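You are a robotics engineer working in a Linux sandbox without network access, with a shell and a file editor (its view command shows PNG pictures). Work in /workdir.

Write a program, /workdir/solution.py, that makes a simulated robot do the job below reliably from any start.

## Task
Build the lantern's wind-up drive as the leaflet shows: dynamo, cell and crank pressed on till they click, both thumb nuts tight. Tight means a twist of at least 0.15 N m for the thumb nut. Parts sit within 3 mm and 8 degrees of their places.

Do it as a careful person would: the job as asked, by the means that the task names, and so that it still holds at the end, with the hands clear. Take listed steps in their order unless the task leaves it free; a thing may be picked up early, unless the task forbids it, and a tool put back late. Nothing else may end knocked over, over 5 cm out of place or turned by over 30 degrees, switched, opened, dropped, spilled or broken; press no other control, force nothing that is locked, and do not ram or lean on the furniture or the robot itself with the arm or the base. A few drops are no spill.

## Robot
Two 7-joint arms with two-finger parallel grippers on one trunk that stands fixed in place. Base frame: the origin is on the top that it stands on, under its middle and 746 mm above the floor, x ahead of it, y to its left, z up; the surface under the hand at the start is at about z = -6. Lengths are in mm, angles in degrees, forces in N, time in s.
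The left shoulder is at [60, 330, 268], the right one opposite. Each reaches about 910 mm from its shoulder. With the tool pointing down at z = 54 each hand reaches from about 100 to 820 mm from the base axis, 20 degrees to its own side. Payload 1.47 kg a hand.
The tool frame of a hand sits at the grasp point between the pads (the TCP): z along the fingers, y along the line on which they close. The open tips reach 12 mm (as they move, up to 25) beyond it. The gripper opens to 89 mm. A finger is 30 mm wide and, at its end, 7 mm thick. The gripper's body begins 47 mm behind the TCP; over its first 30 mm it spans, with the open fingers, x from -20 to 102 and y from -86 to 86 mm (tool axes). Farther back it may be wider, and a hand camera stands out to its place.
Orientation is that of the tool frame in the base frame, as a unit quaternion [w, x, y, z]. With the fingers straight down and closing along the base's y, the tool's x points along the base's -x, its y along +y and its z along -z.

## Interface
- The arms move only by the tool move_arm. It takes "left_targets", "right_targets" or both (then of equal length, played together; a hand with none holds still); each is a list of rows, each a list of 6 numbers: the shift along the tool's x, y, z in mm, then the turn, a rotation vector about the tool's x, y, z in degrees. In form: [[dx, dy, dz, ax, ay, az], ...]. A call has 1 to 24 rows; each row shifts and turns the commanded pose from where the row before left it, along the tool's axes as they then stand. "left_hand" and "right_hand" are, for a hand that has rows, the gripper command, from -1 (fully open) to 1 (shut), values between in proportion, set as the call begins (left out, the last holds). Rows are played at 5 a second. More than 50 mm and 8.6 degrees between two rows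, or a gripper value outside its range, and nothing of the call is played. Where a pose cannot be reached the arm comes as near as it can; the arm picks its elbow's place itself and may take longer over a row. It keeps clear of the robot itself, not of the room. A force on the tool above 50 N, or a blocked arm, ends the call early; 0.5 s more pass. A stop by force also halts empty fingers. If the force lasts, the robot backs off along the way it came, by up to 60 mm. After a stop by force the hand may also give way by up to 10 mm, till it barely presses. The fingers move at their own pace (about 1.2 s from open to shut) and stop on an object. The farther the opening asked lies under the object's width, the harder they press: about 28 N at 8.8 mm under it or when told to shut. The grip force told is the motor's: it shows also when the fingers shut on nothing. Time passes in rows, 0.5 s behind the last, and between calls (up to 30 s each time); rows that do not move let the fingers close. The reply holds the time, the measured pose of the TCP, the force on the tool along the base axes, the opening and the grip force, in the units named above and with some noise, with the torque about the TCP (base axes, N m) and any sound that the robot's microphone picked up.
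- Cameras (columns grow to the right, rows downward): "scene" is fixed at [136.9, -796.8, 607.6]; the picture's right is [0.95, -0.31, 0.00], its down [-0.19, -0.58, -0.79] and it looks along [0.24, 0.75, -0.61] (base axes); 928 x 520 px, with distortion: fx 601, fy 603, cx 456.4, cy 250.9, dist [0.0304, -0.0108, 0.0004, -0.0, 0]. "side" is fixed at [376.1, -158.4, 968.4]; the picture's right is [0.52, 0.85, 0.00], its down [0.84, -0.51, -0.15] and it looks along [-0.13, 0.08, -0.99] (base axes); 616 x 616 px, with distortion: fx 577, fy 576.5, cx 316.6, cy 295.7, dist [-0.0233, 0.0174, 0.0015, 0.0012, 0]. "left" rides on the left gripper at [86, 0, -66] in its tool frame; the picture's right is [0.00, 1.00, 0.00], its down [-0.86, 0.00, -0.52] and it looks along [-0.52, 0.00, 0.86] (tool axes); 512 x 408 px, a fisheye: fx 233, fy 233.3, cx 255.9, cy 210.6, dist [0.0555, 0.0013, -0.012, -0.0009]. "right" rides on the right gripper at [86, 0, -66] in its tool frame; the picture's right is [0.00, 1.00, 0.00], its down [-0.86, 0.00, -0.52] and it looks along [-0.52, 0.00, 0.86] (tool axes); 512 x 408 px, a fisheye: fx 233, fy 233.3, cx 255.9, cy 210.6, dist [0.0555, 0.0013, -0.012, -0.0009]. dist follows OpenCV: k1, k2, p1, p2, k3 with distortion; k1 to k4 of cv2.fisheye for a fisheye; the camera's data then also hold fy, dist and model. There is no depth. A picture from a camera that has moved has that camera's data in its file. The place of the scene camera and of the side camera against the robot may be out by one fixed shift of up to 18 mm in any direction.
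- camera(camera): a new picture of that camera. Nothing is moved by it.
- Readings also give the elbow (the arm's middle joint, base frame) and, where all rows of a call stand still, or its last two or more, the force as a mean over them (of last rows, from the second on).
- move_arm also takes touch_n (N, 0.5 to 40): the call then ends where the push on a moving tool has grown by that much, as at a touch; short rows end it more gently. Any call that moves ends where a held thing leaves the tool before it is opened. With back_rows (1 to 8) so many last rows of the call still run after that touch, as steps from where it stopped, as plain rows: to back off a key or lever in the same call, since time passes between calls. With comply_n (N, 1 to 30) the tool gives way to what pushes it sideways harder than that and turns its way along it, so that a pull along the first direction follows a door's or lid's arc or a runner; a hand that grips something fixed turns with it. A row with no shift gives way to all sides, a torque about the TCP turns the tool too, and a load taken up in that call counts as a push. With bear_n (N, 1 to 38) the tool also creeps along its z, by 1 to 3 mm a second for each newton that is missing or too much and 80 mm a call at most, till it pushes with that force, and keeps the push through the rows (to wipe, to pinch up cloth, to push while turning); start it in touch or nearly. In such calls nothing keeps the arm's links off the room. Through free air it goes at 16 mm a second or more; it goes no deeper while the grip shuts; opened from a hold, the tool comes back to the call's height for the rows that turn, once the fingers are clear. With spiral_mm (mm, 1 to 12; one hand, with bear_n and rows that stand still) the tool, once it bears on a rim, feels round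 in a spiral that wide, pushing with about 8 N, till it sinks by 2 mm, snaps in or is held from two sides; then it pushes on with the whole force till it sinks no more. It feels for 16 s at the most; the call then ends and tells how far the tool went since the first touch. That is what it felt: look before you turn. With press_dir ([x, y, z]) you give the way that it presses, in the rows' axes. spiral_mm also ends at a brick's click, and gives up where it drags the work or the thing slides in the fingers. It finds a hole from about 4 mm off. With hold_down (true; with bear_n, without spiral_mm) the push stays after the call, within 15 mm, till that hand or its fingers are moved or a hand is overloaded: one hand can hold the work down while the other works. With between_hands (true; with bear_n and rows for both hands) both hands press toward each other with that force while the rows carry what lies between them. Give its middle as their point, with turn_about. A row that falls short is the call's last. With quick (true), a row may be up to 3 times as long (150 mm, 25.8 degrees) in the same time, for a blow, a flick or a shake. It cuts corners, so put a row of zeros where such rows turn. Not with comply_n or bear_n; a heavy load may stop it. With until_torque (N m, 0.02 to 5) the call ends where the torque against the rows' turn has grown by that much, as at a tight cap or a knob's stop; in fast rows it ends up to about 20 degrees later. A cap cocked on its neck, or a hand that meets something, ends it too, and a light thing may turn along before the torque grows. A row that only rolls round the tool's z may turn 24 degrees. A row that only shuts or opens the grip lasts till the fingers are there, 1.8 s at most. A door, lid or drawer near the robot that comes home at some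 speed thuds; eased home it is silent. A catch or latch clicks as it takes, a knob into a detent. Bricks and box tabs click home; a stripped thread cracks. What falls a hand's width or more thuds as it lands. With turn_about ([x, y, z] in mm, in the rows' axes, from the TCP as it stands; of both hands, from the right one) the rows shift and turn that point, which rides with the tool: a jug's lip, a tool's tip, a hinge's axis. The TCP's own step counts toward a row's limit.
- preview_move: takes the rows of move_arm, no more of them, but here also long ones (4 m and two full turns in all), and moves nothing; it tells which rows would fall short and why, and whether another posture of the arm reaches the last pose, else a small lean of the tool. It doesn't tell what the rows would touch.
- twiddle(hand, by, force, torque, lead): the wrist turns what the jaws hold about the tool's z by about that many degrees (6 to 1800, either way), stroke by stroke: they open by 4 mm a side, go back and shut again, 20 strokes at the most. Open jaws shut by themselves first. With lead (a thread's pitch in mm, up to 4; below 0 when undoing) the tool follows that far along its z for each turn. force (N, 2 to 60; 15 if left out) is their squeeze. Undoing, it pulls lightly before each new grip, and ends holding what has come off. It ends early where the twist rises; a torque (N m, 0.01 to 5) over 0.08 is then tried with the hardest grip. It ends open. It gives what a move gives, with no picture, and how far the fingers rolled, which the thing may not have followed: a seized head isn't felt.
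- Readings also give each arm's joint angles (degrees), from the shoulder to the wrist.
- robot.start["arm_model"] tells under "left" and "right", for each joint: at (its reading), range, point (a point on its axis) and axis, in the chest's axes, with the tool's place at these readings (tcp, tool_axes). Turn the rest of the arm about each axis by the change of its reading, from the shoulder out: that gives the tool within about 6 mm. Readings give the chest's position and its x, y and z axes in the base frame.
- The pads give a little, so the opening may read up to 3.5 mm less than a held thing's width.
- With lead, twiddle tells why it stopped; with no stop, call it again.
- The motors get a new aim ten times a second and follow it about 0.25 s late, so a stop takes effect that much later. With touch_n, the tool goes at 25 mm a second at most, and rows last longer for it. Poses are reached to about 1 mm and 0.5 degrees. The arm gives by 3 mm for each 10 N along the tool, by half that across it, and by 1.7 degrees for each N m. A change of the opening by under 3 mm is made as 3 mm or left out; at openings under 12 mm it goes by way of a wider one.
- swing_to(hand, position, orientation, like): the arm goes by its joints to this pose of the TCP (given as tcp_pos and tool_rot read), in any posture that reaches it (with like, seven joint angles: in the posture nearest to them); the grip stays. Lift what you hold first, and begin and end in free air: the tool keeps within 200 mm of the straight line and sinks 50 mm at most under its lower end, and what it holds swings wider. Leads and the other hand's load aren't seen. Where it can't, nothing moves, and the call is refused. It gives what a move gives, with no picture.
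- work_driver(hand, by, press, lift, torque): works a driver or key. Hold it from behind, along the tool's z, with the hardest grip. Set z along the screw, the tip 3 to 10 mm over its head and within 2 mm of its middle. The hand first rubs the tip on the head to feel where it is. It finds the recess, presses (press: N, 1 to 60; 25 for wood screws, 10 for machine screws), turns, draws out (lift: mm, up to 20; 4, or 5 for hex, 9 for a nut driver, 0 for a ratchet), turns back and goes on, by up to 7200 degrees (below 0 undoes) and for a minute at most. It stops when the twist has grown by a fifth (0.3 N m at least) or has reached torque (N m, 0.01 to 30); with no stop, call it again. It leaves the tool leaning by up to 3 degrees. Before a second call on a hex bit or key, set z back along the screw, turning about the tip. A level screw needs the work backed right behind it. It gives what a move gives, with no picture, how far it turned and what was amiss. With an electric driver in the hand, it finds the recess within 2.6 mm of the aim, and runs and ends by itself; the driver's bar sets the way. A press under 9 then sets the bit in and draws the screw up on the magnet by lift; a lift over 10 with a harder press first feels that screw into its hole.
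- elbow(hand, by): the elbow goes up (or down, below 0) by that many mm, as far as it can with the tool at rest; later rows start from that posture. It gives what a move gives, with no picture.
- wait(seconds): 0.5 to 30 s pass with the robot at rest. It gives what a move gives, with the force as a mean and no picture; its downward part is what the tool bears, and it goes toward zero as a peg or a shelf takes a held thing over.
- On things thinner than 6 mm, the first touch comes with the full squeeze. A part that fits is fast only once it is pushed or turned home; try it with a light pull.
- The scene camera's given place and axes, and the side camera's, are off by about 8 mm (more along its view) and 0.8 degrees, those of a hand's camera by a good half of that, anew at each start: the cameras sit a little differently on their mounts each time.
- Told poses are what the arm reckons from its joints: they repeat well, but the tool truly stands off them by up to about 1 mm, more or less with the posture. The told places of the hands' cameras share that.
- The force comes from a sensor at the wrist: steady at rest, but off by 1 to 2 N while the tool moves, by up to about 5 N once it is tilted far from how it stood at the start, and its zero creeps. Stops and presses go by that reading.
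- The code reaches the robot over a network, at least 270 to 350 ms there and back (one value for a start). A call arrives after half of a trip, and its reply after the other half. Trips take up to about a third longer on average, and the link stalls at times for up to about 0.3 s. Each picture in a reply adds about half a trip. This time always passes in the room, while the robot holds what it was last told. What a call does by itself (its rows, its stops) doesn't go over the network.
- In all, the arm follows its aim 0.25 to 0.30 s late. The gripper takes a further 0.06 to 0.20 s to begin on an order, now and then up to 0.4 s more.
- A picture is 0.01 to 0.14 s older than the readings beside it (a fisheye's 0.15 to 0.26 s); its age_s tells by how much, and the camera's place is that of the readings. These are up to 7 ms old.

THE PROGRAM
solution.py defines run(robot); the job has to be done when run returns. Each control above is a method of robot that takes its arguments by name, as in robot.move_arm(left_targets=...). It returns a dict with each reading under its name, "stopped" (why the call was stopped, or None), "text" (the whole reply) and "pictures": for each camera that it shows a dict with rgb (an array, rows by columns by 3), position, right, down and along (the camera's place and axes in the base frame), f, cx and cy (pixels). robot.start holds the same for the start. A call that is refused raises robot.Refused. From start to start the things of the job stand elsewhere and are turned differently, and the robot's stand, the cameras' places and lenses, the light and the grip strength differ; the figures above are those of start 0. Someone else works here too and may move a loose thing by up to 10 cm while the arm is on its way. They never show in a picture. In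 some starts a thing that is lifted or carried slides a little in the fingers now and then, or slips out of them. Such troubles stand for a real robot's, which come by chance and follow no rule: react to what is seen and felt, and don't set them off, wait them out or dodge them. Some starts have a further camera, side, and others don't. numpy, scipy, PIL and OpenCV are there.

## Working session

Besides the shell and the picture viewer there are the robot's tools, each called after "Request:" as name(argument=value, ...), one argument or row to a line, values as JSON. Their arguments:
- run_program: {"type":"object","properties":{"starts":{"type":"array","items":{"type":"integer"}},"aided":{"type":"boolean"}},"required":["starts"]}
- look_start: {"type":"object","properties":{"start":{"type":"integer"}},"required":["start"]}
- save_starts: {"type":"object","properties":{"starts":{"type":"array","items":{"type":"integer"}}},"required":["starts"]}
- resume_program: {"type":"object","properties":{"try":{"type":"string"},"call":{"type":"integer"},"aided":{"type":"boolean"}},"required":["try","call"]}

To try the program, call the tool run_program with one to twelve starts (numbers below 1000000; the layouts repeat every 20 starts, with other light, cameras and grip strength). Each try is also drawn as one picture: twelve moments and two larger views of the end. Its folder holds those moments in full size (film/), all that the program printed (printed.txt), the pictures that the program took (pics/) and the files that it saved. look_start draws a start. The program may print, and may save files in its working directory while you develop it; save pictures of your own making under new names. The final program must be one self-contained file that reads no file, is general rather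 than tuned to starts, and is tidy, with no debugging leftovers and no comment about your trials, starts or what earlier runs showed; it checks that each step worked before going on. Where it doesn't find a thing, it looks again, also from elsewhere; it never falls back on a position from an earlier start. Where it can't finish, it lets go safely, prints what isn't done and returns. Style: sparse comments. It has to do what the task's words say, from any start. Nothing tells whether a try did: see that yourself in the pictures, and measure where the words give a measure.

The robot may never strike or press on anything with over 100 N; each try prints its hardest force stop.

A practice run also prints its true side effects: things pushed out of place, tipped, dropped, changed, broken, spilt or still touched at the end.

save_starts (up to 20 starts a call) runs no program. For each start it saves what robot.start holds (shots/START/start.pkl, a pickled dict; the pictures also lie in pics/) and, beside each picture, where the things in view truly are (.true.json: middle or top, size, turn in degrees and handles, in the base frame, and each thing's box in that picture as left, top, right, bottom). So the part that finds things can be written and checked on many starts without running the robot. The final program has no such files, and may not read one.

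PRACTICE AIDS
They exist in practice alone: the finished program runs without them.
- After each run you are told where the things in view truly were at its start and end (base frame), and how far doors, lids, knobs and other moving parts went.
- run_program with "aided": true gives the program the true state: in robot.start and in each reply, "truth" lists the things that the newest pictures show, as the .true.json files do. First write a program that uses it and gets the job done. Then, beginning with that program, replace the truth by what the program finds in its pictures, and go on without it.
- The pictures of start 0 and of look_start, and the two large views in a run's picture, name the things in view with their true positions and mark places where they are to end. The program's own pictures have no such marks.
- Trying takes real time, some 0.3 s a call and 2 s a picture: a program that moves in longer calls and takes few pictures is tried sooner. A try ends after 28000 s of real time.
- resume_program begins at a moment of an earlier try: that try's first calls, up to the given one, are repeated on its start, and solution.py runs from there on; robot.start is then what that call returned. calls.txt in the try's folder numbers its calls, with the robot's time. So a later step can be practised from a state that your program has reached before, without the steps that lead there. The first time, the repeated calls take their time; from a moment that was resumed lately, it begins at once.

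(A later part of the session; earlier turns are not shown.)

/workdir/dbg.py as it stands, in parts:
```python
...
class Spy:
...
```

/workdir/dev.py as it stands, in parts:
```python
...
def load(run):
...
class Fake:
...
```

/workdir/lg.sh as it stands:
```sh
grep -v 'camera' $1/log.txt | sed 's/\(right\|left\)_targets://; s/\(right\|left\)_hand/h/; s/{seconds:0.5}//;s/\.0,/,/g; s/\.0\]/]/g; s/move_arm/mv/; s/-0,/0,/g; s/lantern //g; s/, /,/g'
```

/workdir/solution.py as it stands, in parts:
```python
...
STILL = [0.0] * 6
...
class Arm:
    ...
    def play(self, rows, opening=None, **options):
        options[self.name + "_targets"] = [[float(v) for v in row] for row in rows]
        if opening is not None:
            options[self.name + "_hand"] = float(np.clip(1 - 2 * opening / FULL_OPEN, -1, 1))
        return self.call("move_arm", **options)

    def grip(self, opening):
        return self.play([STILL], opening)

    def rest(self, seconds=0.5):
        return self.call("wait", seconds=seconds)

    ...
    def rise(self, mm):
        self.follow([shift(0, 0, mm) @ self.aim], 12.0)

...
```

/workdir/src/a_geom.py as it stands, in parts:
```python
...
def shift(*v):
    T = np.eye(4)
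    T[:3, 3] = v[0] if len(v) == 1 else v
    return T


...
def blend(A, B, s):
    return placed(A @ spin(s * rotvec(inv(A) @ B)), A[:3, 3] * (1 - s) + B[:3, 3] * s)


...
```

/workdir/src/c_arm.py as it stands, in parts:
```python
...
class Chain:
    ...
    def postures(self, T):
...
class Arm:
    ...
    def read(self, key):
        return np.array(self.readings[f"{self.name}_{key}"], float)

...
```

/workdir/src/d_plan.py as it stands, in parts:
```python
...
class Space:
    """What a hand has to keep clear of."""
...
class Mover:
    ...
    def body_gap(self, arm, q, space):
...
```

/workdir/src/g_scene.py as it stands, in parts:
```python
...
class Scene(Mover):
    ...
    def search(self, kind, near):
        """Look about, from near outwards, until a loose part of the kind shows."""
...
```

```bash
cd /workdir && cat > /tmp/s.py <<'E'
exec(open('dev.py').read())
import re,collections
for s in range(3):
    out=pickle.load(open(f'runs/008_start{s}/prev.pkl','rb'))
    c=collections.Counter()
    for o in out:
        t=o[-1]
        c[re.sub(r'-?\d+\.\d+','N',t)[:260]]+=1
    for k,v in c.most_common(9): print(s,v,k)
E
python3 - < /tmp/s.py
```

```text
0 126 left hand would fall short: row 2 (row 2: the arm would meet the other arm; short by N mm and N degrees; no clear posture reaches the last pose from here)
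0 76 left hand would fall short: row 2 (row 2: the arm would meet the robot's body; short by N mm and N degrees; no clear posture reaches the last pose from here)
0 24 left hand would fall short: row 1, 2 (row 1: the arm is stretched; short by N mm and N degrees; no clear posture reaches the last pose from here)
0 6 left hand would fall short: row 1, 2 (row 1: the arm would meet the robot's body; short by N mm and N degrees; no clear posture reaches the last pose from here)
0 3 left hand would fall short: row 1, 2 (row 1: the arm would meet the other arm; short by N mm and N degrees; no clear posture reaches the last pose from here)
0 3 left hand would fall short: row 2 (row 2: joint 7 at its end (1 is at the shoulder); short by N mm and N degrees; no clear posture reaches the last pose from here)
0 2 left hand would fall short: row 2 (row 2: the arm is stretched; short by N mm and N degrees; no clear posture reaches the last pose from here)
1 115 left hand would fall short: row 2 (row 2: the arm would meet the robot's body; short by N mm and N degrees; no clear posture reaches the last pose from here)
1 26 left hand would fall short: row 1, 2 (row 1: the arm would meet the robot's body; short by N mm and N degrees; no clear posture reaches the last pose from here)
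1 20 left hand would fall short: row 1, 2 (row 1: joint 2, 4 at its end (1 is at the shoulder); short by N mm and N degrees; no clear posture reaches the last pose from here)
1 18 left hand would fall short: row 2 (row 2: the arm would meet the robot's body; short by N mm and N degrees; no clear posture reaches the last pose from here; it does with the tool turned by [N, N, N] degrees about the base axes)
1 16 left hand would fall short: row 1, 2 (row 1: the arm would meet the other arm; short by N mm and N degrees; no clear posture reaches the last pose from here)
1 14 left hand would fall short: row 1, 2 (row 1: joint 4 at its end (1 is at the shoulder); short by N mm and N degrees; no clear posture reaches the last pose from here)
1 7 left hand would fall short: row 1, 2 (row 1: the arm would meet the robot's body; short by N mm and N degrees; no clear posture reaches the last pose from here; it does with the tool turned by [N, N, N] degrees about the base axes)
1 5 every row is in reach
1 4 left hand would fall short: row 1, 2 (row 1: joint 2, 4 at its end (1 is at the shoulder); short by N mm and N degrees; no clear posture reaches the last pose from here; it does with the tool turned by [N, N, N] degrees about the base axes)
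2 164 left hand would fall short: row 2 (row 2: the arm would meet the robot's body; short by N mm and N degrees; no clear posture reaches the last pose from here)
2 43 left hand would fall short: row 2 (row 2: joint 4 at its end (1 is at the shoulder); short by N mm and N degrees; no clear posture reaches the last pose from here)
2 16 left hand would fall short: row 2 (row 2: joint 2, 4 at its end (1 is at the shoulder); short by N mm and N degrees; no clear posture reaches the last pose from here)
2 3 left hand would fall short: row 1, 2 (row 1: the arm would meet the robot's body; short by N mm and N degrees; no clear posture reaches the last pose from here)
2 3 left hand would fall short: row 1, 2 (row 1: joint 5 at its end (1 is at the shoulder); short by N mm and N degrees; no clear posture reaches the last pose from here)
2 3 left hand would fall short: row 1, 2 (row 1: joint 7 at its end (1 is at the shoulder); short by N mm and N degrees; no clear posture reaches the last pose from here)
2 2 left hand would fall short: row 2 (row 2: joint 7 at its end (1 is at the shoulder); short by N mm and N degrees; no clear posture reaches the last pose from here)
2 2 left hand would fall short: row 2 (row 2: joint 4, 7 at its end (1 is at the shoulder); short by N mm and N degrees; no clear posture reaches the last pose from here)
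2 1 left hand would fall short: row 2 (row 2: joint 5 at its end (1 is at the shoulder); short by N mm and N degrees; no clear posture reaches the last pose from here)
```

```bash
cd /workdir && cat > /tmp/s.py <<'E'
exec(open('dev.py').read())
import re,collections
m=Mover(Fake(0)); L=m.arms['left']; space = Space(shift(2000, 0, -100), np.zeros((0, 3)))
for s in range(3):
    out=pickle.load(open(f'runs/008_start{s}/prev.pkl','rb'))
    tab={}
    for way,yaw,lean,z,A,B,t in out:
        g=re.search(r'short: row 2 \(row 2: (.*?); short by ([\d.]+) mm',t)
        if not g: tab[way,lean,z,yaw]='    .    '; continue
        r=30+float(g[2]); T=blend(B,A,float(g[2])/300)
        qs=[q for q in L.chain.postures(T) if q[5]>0]
        gap=L and (m.body_gap(L,qs[0],space) if qs else np.nan)
        tab[way,lean,z,yaw]=f"{r:4.0f}{'O' if 'other' in g[1] else 'B' if 'body' in g[1] else 'j'}{gap:4.0f}"
    print('obstacle',s,'cols yaw 0..315 (0: camera inward)')
    for k,g in itertools.groupby(sorted(tab),lambda k:k[:3]):
        print(f'{k[0]:4d}{k[1]:4d}{k[2]:3d}|','|'.join(tab[x] for x in g))
E
python3 - < /tmp/s.py
```

```text
obstacle 0 cols yaw 0..315 (0: camera inward)
  15 -33 25|  291O  10|    .    |    .    |    .    |  82B  11| 121B  24| 160B nan| 239O  36
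  15 -33 90|  287O   9|    .    |    .    |    .    |  89B  19| 127B  31| 145O   4| 247O  48
  15 -20 25|  246O  15| 230O  39|    .    |    .    | 111O  39| 121B  25| 166B nan| 224O  39
  15 -20 90|  233O  22| 192O  17|    .    |    .    | 100O  18| 127O  14| 162O nan| 213O  37
  15   0 25|  180B  23| 155O  15| 170O  36| 174O  34| 160O  26| 178O  38| 186O nan| 166O  26
  15   0 90|  174B  -9| 166O  16| 164O  16| 166O  23| 166O  38| 167O  24| 176O nan| 160O  11
  15  33 25|  117B   5| 121B   8| 160B nan| 242O  37| 293O  18|    .    |    .    |    .    
  15  33 90|  118O -21| 128B  -6| 146O   5| 247O  46| 288O  18|    .    |    .    |    .    
  15  57 25|     .    | 122B  26| 147B  21| 192B  20| 321O -13|    .    |    .    |    .    
  15  57 90|     .    | 122B  14| 144B  18| 178B  -8|    .    |    .    |    .    |    .    
  45 -33 25|  309O  27| 241O  38| 164B  36| 122B  25|  82B  11| 110B nan| 149B  21| 167B -15
  45 -33 90|  315O  35| 227O  31| 150B   8| 128B  32|  96O  25| 119B  12| 210B  63| 242O  43
  45 -20 25|  264O  33| 216O  32| 166B  34| 122B  26|  94O  23| 111B  16| 214B  81| 222O  37
  45 -20 90|  261O  49| 217O  40| 154O   6| 133O  19| 125O  42| 133O  19| 220B  69| 232O  54
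  45   0 25|  176O  19| 177O  37| 176O  42| 177O  37| 176O  42| 177O  37| 206B  72| 177O  37
  45   0 90|  176O  -8| 177O  25| 191O  42| 177O  34| 176O  47| 177O  34| 215B  65| 177O  24
  45  33 25|  112B  -0| 110B nan| 150B  22| 167B -16| 309O  33| 241O  36| 197B  69| 122B   8
  45  33 90|  160O  19| 142O   7| 140B  -0| 242O  42| 315O  42| 225O  28| 189j  43| 150O  14
  45  57 25|   85B  12| 113B  18| 136B  -2| 185B -14| 331O  -3| 291j nan| 330j  62| 125B  29
  45  57 90|  110O  14| 119O  11| 138O  -8| 217B -16|    .    | 288j nan| 321j  49| 124B  16
  75 -33 25|  291O  10| 239O  36| 156B  28| 114B  17|  77B nan| 253B nan|    .    | 193B -22
  75 -33 90|  318O  21| 241O  43| 145O   4| 121B  25|  84B  -8| 286B  14|    .    | 239O -25
  75 -20 25|  253O  22| 227O  41| 158O  27| 116O  20|  86B   7|    .    |    .    | 178O  -5
  75 -20 90|  269O  32| 230O  52| 178O  29| 125O  12| 102O  19| 167B  27| 160O  -5| 239O   3
  75   0 25|  174O  17| 174O  28| 174O  28| 174O  28| 174O  28| 180B  29| 174O  28| 174O  28
  75   0 90|  180O  -4| 180O  27| 181O  32| 180O  31| 181O  31| 185O  33| 180O  31| 180O  27
  75  33 25|  106B nan| 107B  -5| 331B -37| 193O -22| 291O  15| 247O  40| 156B  28| 114B   1
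  75  33 90|  126O -14| 139O  -1| 310B -43| 239O -25| 318O  21| 250O  48| 145O   4| 121B -13
  75  57 25|   78B  -4| 267B -27|    .    | 289B -64| 321O -13| 272O  50| 148B  22| 117B  22
  75  57 90|   88O  -8| 208B -25|    .    | 278O -71|    .    | 278O  50| 134B   8| 116B   8
obstacle 1 cols yaw 0..315 (0: camera inward)
 -45 -33 25|  192B  -9|    .    |    .    |    .    |  46B -20|  94B  -6| 113B -16| 116B -24
 -45 -33 90|  167B -28|    .    |    .    |    .    |    .    |  74B -23|  93B -14|  99B nan
 -45 -20 25|  164B -16|    .    |    .    | 317O  32|  46B -19|  94B  -4| 115B -14| 105B nan
 -45 -20 90|  144B -14|    .    |    .    | 314O  31|    .    |  72B -22|  93B -12|  78B nan
 -45   0 25|  134B -19|  94B  -9| 120B  -7|  94B  -9|  74B  -5|  94B  -9| 120B  -7|  94B nan
 -45   0 90|  114B  -5|  69B -18|  95B -10|  69B -18|  61B  -7|  68B -18|  95B -10| 113j nan
 -45  33 25|   58B -20|  94B  -6| 112B -17| 114B -26| 167B -31|    .    |    .    |    .    
 -45  33 90|   46B -20|  74B -23|  93B -14|  99B nan| 147B -44|    .    |    .    |    .    
 -45  57 25|     .    |  97B  -2| 113B -14| 138B -20| 259B -14|    .    |    .    |    .    
 -45  57 90|     .    |  69B -27|  93B -17| 117B nan| 244B -28|    .    |    .    |    .    
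   0 -33 25|  192B -11| 116B -24| 113B -16|  94B  -6|  46B -20|  94B  -6| 112B -17| 178B  30
   0 -33 90|  159B -31|  85B -39|  91B -15|  74B -23|    .    |  74B -23|  92B nan| 139B  23
   0 -20 25|  164B -16| 105B -25| 115B -14|  94B  -4|  46B -19|  93B  -5| 115B nan| 118j -14
   0 -20 90|  143B -14|  74B -24|  93B -12|  74B -20|    .    |  74B -20|  93B -12| 164B  43
   0   0 25|  130B -22|  94B  -9| 120B  -7|  94B  -9|  73B  -2|  94B  -9| 120B  -7|  99j  -5
   0   0 90|  108B   2|  69B -18|  93B -11|  69B -18|  56B  -3|  69B -18|  93B nan|  69B -18
   0  33 25|   55B -14|  94B  -6| 112B -17| 114B -26| 163B -30| 114B -26| 113B nan|  96B  -4
   0  33 90|   39B -21|  74B -23|  92B nan|  83B -16| 145B -44|  83B -41|  91B nan|  75B -22
   0  57 25|   47B -18|  97B  -2| 113B nan| 138B nan| 255B -12| 138B -45| 113B nan|  97B  -2
   0  57 90|     .    |  69B -27|  93B nan| 113B -16| 240B -27| 113B -65| 186O  30|  71B -25
  60 -33 25|     .    |    .    | 112B -17|    .    |    .    |    .    |    .    |    .    
  60 -33 90|     .    |    .    |  92B -14|    .    |    .    |    .    |    .    |    .    
  60 -20 25|     .    |    .    | 115B -14|    .    |    .    |    .    |    .    |    .    
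  60 -20 90|     .    |    .    |  92B -13|    .    |    .    |    .    |    .    |    .    
  60   0 25|     .    |    .    |    .    |    .    |    .    |    .    |    .    |    .    
  60   0 90|     .    |    .    |    .    |    .    |    .    |    .    |    .    |    .    
  60  33 25|     .    |    .    |    .    |    .    |    .    |    .    | 326B nan|    .    
  60  33 90|     .    |    .    |    .    |    .    |    .    |    .    |  92B -14|    .    
  60  57 25|     .    |    .    |    .    |    .    |    .    |    .    | 112B -15|    .    
  60  57 90|     .    |    .    |    .    |    .    |    .    |    .    |  92B -17|    .    
obstacle 2 cols yaw 0..315 (0: camera inward)
 -70 -33 25|  276B nan| 224j nan|    .    | 105B  -2|  80B  -9| 118B   9| 166B  -5| 252B   4
 -70 -33 90|  264B nan| 252j nan| 145B nan| 111B  15|  86B  11| 124B  26| 146B nan| 280B  -2
 -70 -20 25|  279j nan| 225j nan| 160B nan| 110B nan|  92j nan| 132B nan| 170B nan| 218j nan
 -70 -20 90|  302B nan| 214j nan| 149B nan| 112B nan|  93B nan| 122B nan| 149B nan| 215j nan
 -70   0 25|  260B nan| 180j nan| 180j nan| 180j nan| 180j nan| 180j nan| 188B nan| 207B nan
 -70   0 90|  195B nan| 148j nan| 150j nan| 148j nan| 147j nan| 148j nan| 149j nan| 160j nan
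 -70  33 25|  135j nan| 117B   4| 159B nan| 228j nan| 250B nan| 223j nan| 148B nan| 113B   0
 -70  33 90|  108B nan| 124B -10| 146B nan| 255B nan| 242B nan| 242j nan| 150B nan| 111B -21
 -70  57 25|   84B nan| 121B nan| 150B nan| 230B nan|    .    | 218j nan|    .    | 186B nan
 -70  57 90|   81B nan| 119B nan| 135B   9| 246B nan| 315B nan| 241B nan|    .    | 155B -34
 -20 -33 25|  250B nan| 223j nan| 160B nan| 121B  12|  84B  -5| 125B  16| 165B  -6| 242B  -6
 -20 -33 90|  239B nan| 252j nan| 145B nan| 127B  28|  90B  15| 132B  32| 154B  -9| 253B nan
 -20 -20 25|  217B nan| 224j nan| 174B nan| 125B nan| 114j nan| 137j nan| 169B nan| 218j nan
 -20 -20 90|  255j nan| 214j nan| 154B nan| 127B nan|  94B nan| 130B nan| 164B nan| 214j nan
 -20   0 25|  180j nan| 180j nan| 180j nan| 180j nan| 180j nan| 180j nan| 180j nan| 191B nan
 -20   0 90|  176B nan| 148j nan| 159B nan| 148j nan| 147j nan| 148j nan| 159B nan| 160j nan
 -20  33 25|  124B nan| 125B  11| 165B  -6| 228j nan| 250B nan| 223j nan| 160B nan| 121B   8
 -20  33 90|  113B nan| 132B  -2| 154B  -9| 255B nan| 242B nan| 252j nan| 145B nan| 127B  -7
 -20  57 25|   88B nan| 128B nan| 154B nan| 185B nan|    .    | 189B nan| 148B nan| 124B nan
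 -20  57 90|   85B nan| 127B nan| 143B  17| 246B nan| 315B nan| 239B nan| 143B  17| 122B nan
  20 -33 25|  248B nan| 224j nan| 165B  -6| 125B  16|  84B  -5| 119B  10| 160B nan| 171B nan
  20 -33 90|  244B nan| 250B nan| 153B -10| 132B  32|  90B  15| 127B  28| 153B -10|    .    
  20 -20 25|  217B nan| 224B nan| 173B nan| 125B nan|  99B nan| 122B nan| 170B nan|    .    
  20 -20 90|  264B nan| 214j nan| 159B nan| 130B nan|  94B nan| 127B nan| 158B nan|    .    
  20   0 25|  196B nan| 180j nan| 180j nan| 180j nan| 180j nan| 180j nan| 180j nan| 199j nan
  20   0 90|  176B nan| 148j nan| 161B nan| 148j nan| 147j nan| 148j nan| 161B nan| 148j nan
  20  33 25|  124B nan| 119B   6| 160B -10| 242B  -6| 250B nan| 224j nan| 166B  -5| 133B  18
  20  33 90|  112B nan| 127B  -7| 153B -10| 242j nan| 244B nan| 252j nan| 153B -10| 132B  -2
  20  57 25|   88B nan| 124B nan| 146B nan| 188B nan|    .    | 186B nan| 154B nan| 128B nan
  20  57 90|   84B nan| 122B nan| 143B  17| 246B nan|    .    | 239B nan| 143B  17| 127B nan
```

```bash
cd /workdir
cat > exp4.py <<'E'

def run(robot):
    robot = Spy(robot)
    if 'arm_model' not in robot.start: print('no arm model', list(robot.start))
    m = Mover(robot); R = m.arms['right']
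    print(R.joints)
    R.rest(1.0)
    R.grip(0)
    R.rest(1.0)
    for i in range(4):
        R.play([[0,0,0,0,0,1.0]] * 3 + [STILL] * 3)
    R.grip(33); R.rest(1.0); R.grip(0)
    R.play([STILL] * 8, bear_n=10)
    for i in range(14):
        R.play([[0,0,0,0,0,1.0]] * 3 + [STILL] * 3, bear_n=10)
        if abs(R.read('wrist_torque')[2]) > 0.3: break
    R.rest(1.0)
    R.grip(33); R.rest(1.0); R.grip(0)
    R.play([STILL] * 8, bear_n=10)
    R.play([[0,0,0,0,0,1.0]] * 24, bear_n=10, until_torque=0.25)
    R.rest(1.0)
    R.grip(33); R.aim = R.pose; R.rise(40)
E
cat src/[a-z]_*.py dbg.py exp4.py > solution.py; python3 -c "import solution"
```

```text
(no output)
```

Request:
resume_program(
  try="007_start3",
  call=379,
)

```text
start 3: the program ran to its end; ended at 1054 s after 33 calls; force stops 0; side effects: none; picture: runs/009_start3/film.png
truly, at the start (base frame, mm): axle middle [233.0, 134.0, 38.0], turned -92.0 degrees; axle middle [231.0, 89.0, 38.0], turned -92.0 degrees; axle middle [229.0, 44.0, 38.0], turned -92.0 degrees; yellow gear middle [341.0, 153.0, 14.0], turned 132.0 degrees; blue gear middle [248.0, 198.0, 10.0], turned 180.0 degrees; white gear middle [491.0, -348.0, 24.0], turned -168.0 degrees; top plate middle [222.0, -106.0, 19.0], turned -92.0 degrees; dynamo middle [178.0, -80.0, 21.0], turned -154.0 degrees; storage cell middle [421.0, 195.0, 5.0], turned 29.0 degrees; thumb nut middle [220.0, -315.0, 10.0], turned 126.0 degrees; thumb nut middle [267.0, 28.0, 10.0], turned -9.0 degrees; lantern crank middle [328.0, -319.0, 13.0], turned 154.0 degrees; leaflet middle [592.0, -97.0, 137.0], turned -92.0 degrees; lantern drive frame middle [363.0, -87.0, 43.0], turned -92.0 degrees; project board middle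 [428.0, -90.0, 10.0], turned -92.0 degrees
truly, at the end (base frame, mm): axle middle [360.0, -129.0, 44.0], turned -93.0 degrees; axle middle [362.0, -96.0, 44.0], turned -94.0 degrees; axle middle [364.0, -64.0, 44.0], turned -94.0 degrees; yellow gear middle [364.0, -64.0, 44.0], turned 115.0 degrees; blue gear middle [362.0, -97.0, 54.0], turned -165.0 degrees; white gear middle [360.0, -130.0, 73.0], turned -141.0 degrees; top plate middle [362.0, -87.0, 69.0], turned -93.0 degrees; dynamo middle [365.0, -32.0, 27.0], turned 175.0 degrees; storage cell middle [332.0, -25.0, 28.0], turned 25.0 degrees; thumb nut middle [221.0, -315.0, 10.0], turned 126.0 degrees; thumb nut middle [367.0, 3.0, 77.0], turned -41.0 degrees; lantern crank middle [328.0, -319.0, 13.0], turned 154.0 degrees; lantern drive frame middle [363.0, -87.0, 43.0], turned -93.0 degrees; project board middle [429.0, -90.0, 10.0], turned -93.0 degrees; leaflet middle [592.0, -97.0, 137.0], turned -93.0 degrees
[ 24.7   8.3  23.2 130.8  -5.6  42.1  -2.7]
```

```bash
cd /workdir; sh lg.sh runs/009_start3 | cut -c1-200
```

```text
1 r wait {seconds:1.0} t989.0 p[364.9,2,99.4] F[0.1,-0.2,-0.4] M[0.05,0.01,-0.02] o35.6 g0.1  
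2 r mv {[0,0,0,0,0,0],h:1.0} t990.8 p[364.9,2,99.4] F[0.1,-0.1,-0.2] M[0.04,0,-0.03] o23.2 g27.9  
3 r wait {seconds:1.0} t992.6 p[364.9,2,99.4] F[0.2,0.1,-0.2] M[-0.01,0.02,-0.02] o23.2 g28.4  
4 r mv {[0,0,0,0,0,3]} t994.8 p[365,2,99.4] F[0.1,-0.1,-0.3] M[0.01,-0.02,0.08] o23.2 g27.8  
5 r mv {[0,0,0,0,0,3]} t997.0 p[365.1,2,99.3] F[0.6,0.1,0.1] M[-0.03,0.05,0.16] o23.2 g27.5  
6 r mv {[0,0,0,0,0,3]} t999.1 p[365.1,2,99.3] F[0.3,0,-0.2] M[0,-0.02,0.18] o23.2 g27.6  
7 r mv {[0,0,0,0,0,3]} t1001.2 p[365.2,1.9,99.3] F[0.5,-0.3,0] M[0.04,0.02,0.2] o23.2 g27.7  
8 r mv {[0,0,0,0,0,0],h:0.26} t1002.8 p[365.2,1.9,99.3] F[0.3,-0.2,-0.1] M[0.05,0.03,-0.02] o33.5 g0.1  
9 r wait {seconds:1.0} t1004.7 p[365.2,1.9,99.3] F[0.1,-0.1,-0.1] M[0.03,0,-0.02] o33.5 g0.2  
10 r mv {[0,0,0,0,0,0],h:1.0} t1006.2 p[365.2,1.9,99.3] F[0.2,0,-0.1] M[0.01,0.01,-0.02] o23.2 g27.8  
11 r mv {bear_n:10,[0,0,0,0,0,0]} t1008.7 p[365.3,2.2,99] F[-3.8,-4.2,10.9] M[-0.06,0.12,-0.03] o23.2 g28.4  
12 r mv {bear_n:10,[0,0,0,0,0,3]} t1010.9 p[365.6,2.6,98.9] F[-1.1,-1.8,9.2] M[-0.13,0.02,0.21] o23.5 g28.0  
13 r mv {bear_n:10,[0,0,0,0,0,3]} t1013.0 p[366,2.8,98.9] F[-1.2,-2,9.3] M[-0.08,0.07,0.16] o23.5 g28.5  
14 r mv {bear_n:10,[0,0,0,0,0,3]} t1015.1 p[366.4,2.9,98.5] F[-0.2,-2.6,10.5] M[-0.1,0.05,0.17] o24.0 g27.6  
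15 r mv {bear_n:10,[0,0,0,0,0,3]} t1017.3 p[366.7,3.1,98] F[-0.5,-2.9,10.6] M[-0.03,0.03,0.11] o24.0 g27.9  
16 r mv {bear_n:10,[0,0,0,0,0,3]} t1019.4 p[366.9,3.2,97.6] F[-0.3,-2.8,10.4] M[-0.08,0.06,0.12] o24.0 g27.8  
17 r mv {bear_n:10,[0,0,0,0,0,3]} t1021.5 p[367.1,3.5,97.5] F[0,-0.8,10.1] M[-0.05,0.04,0.05] o24.0 g27.6  
18 r mv {bear_n:10,[0,0,0,0,0,3]} t1023.6 p[367.2,3.5,97.1] F[-0.1,-2.8,10.6] M[0.03,0.13,0.14] o23.5 g28.2  
19 r mv {bear_n:10,[0,0,0,0,0,3]} t1025.7 p[367,3.3,97] F[0.6,-2.4,9] M[0.09,0.19,0.09] o23.5 g28.5  
20 r mv {bear_n:10,[0,0,0,0,0,3]} t1027.8 p[366.5,3.2,96.8] F[0.4,-2.4,9] M[0.09,0.16,0.17] o23.2 g27.6  
21 r mv {bear_n:10,[0,0,0,0,0,3]} t1030.0 p[366.2,3.3,96.8] F[-1.8,-3.6,11.3] M[0.15,0.21,0.18] o23.2 g28.0  
22 r mv {bear_n:10,[0,0,0,0,0,3]} t1032.0 p[366.3,3.4,96.7] F[-1.6,-2.4,9.7] M[0.08,0.13,0.06] o23.2 g27.3  
23 r mv {bear_n:10,[0,0,0,0,0,3]} t1034.3 p[366.4,3.5,96.7] F[0.9,-0.3,7.8] M[0.07,0.13,0.12] o23.2 g27.8  
24 r mv {bear_n:10,[0,0,0,0,0,3]} t1036.4 p[365.9,3.4,96.6] F[-0.4,-0.4,8.4] M[-0.07,0.17,0.35] o23.5 g28.0  
25 r wait {seconds:1.0} t1038.3 p[366,3.4,96.6] F[-0.3,-0.3,8.4] M[-0.08,0.17,0.31] o23.5 g28.0  
26 r mv {[0,0,0,0,0,0],h:0.26} t1040.4 p[366,3.4,96.5] F[0.2,0.1,-0.3] M[0.01,0.01,-0.01] o33.5 g0.1  
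27 r wait {seconds:1.0} t1042.2 p[366.1,3.4,96.6] F[0,0,-0.4] M[0.02,-0.02,-0.01] o33.5 g0.0  
28 r mv {[0,0,0,0,0,0],h:1.0} t1043.8 p[366.2,3.4,96.7] F[0.5,0.1,0.2] M[-0.01,0.06,-0.01] o23.5 g27.9  
29 r mv {bear_n:10,[0,0,0,0,0,0]} t1046.3 p[366.4,3.8,96.6] F[-3.7,-4.4,10.9] M[0.12,0.1,0.04] o23.5 g28.2  
30 r mv {bear_n:10,until_torque:0.25,[0,0,0,0,0,24]} t1048.8 p[366.5,4,96.9] F[0.3,0.4,0.2] M[0.03,-0.01,-0.01] o23.5 g28.2 stopped in row 5 (right hand): the torque grew by the amount asked; the comm
31 r wait {seconds:1.0} t1050.6 p[366.5,4,96.9] F[0.2,0.1,0.1] M[-0.04,-0.01,0.04] o23.5 g28.3  
32 r mv {[0,0,0,0,0,0],h:0.26} t1051.9 p[366.5,4,96.8] F[0.2,0.4,-0.2] M[-0.03,0.01,-0.01] o33.5 g0.1  
33 r mv {[0.3,0.2,-40,0,0,0]} t1053.6 p[366.2,3.7,137.2] F[0.1,-0.2,-0.4] M[0.04,0,-0.01] o33.5 g0.0  
```

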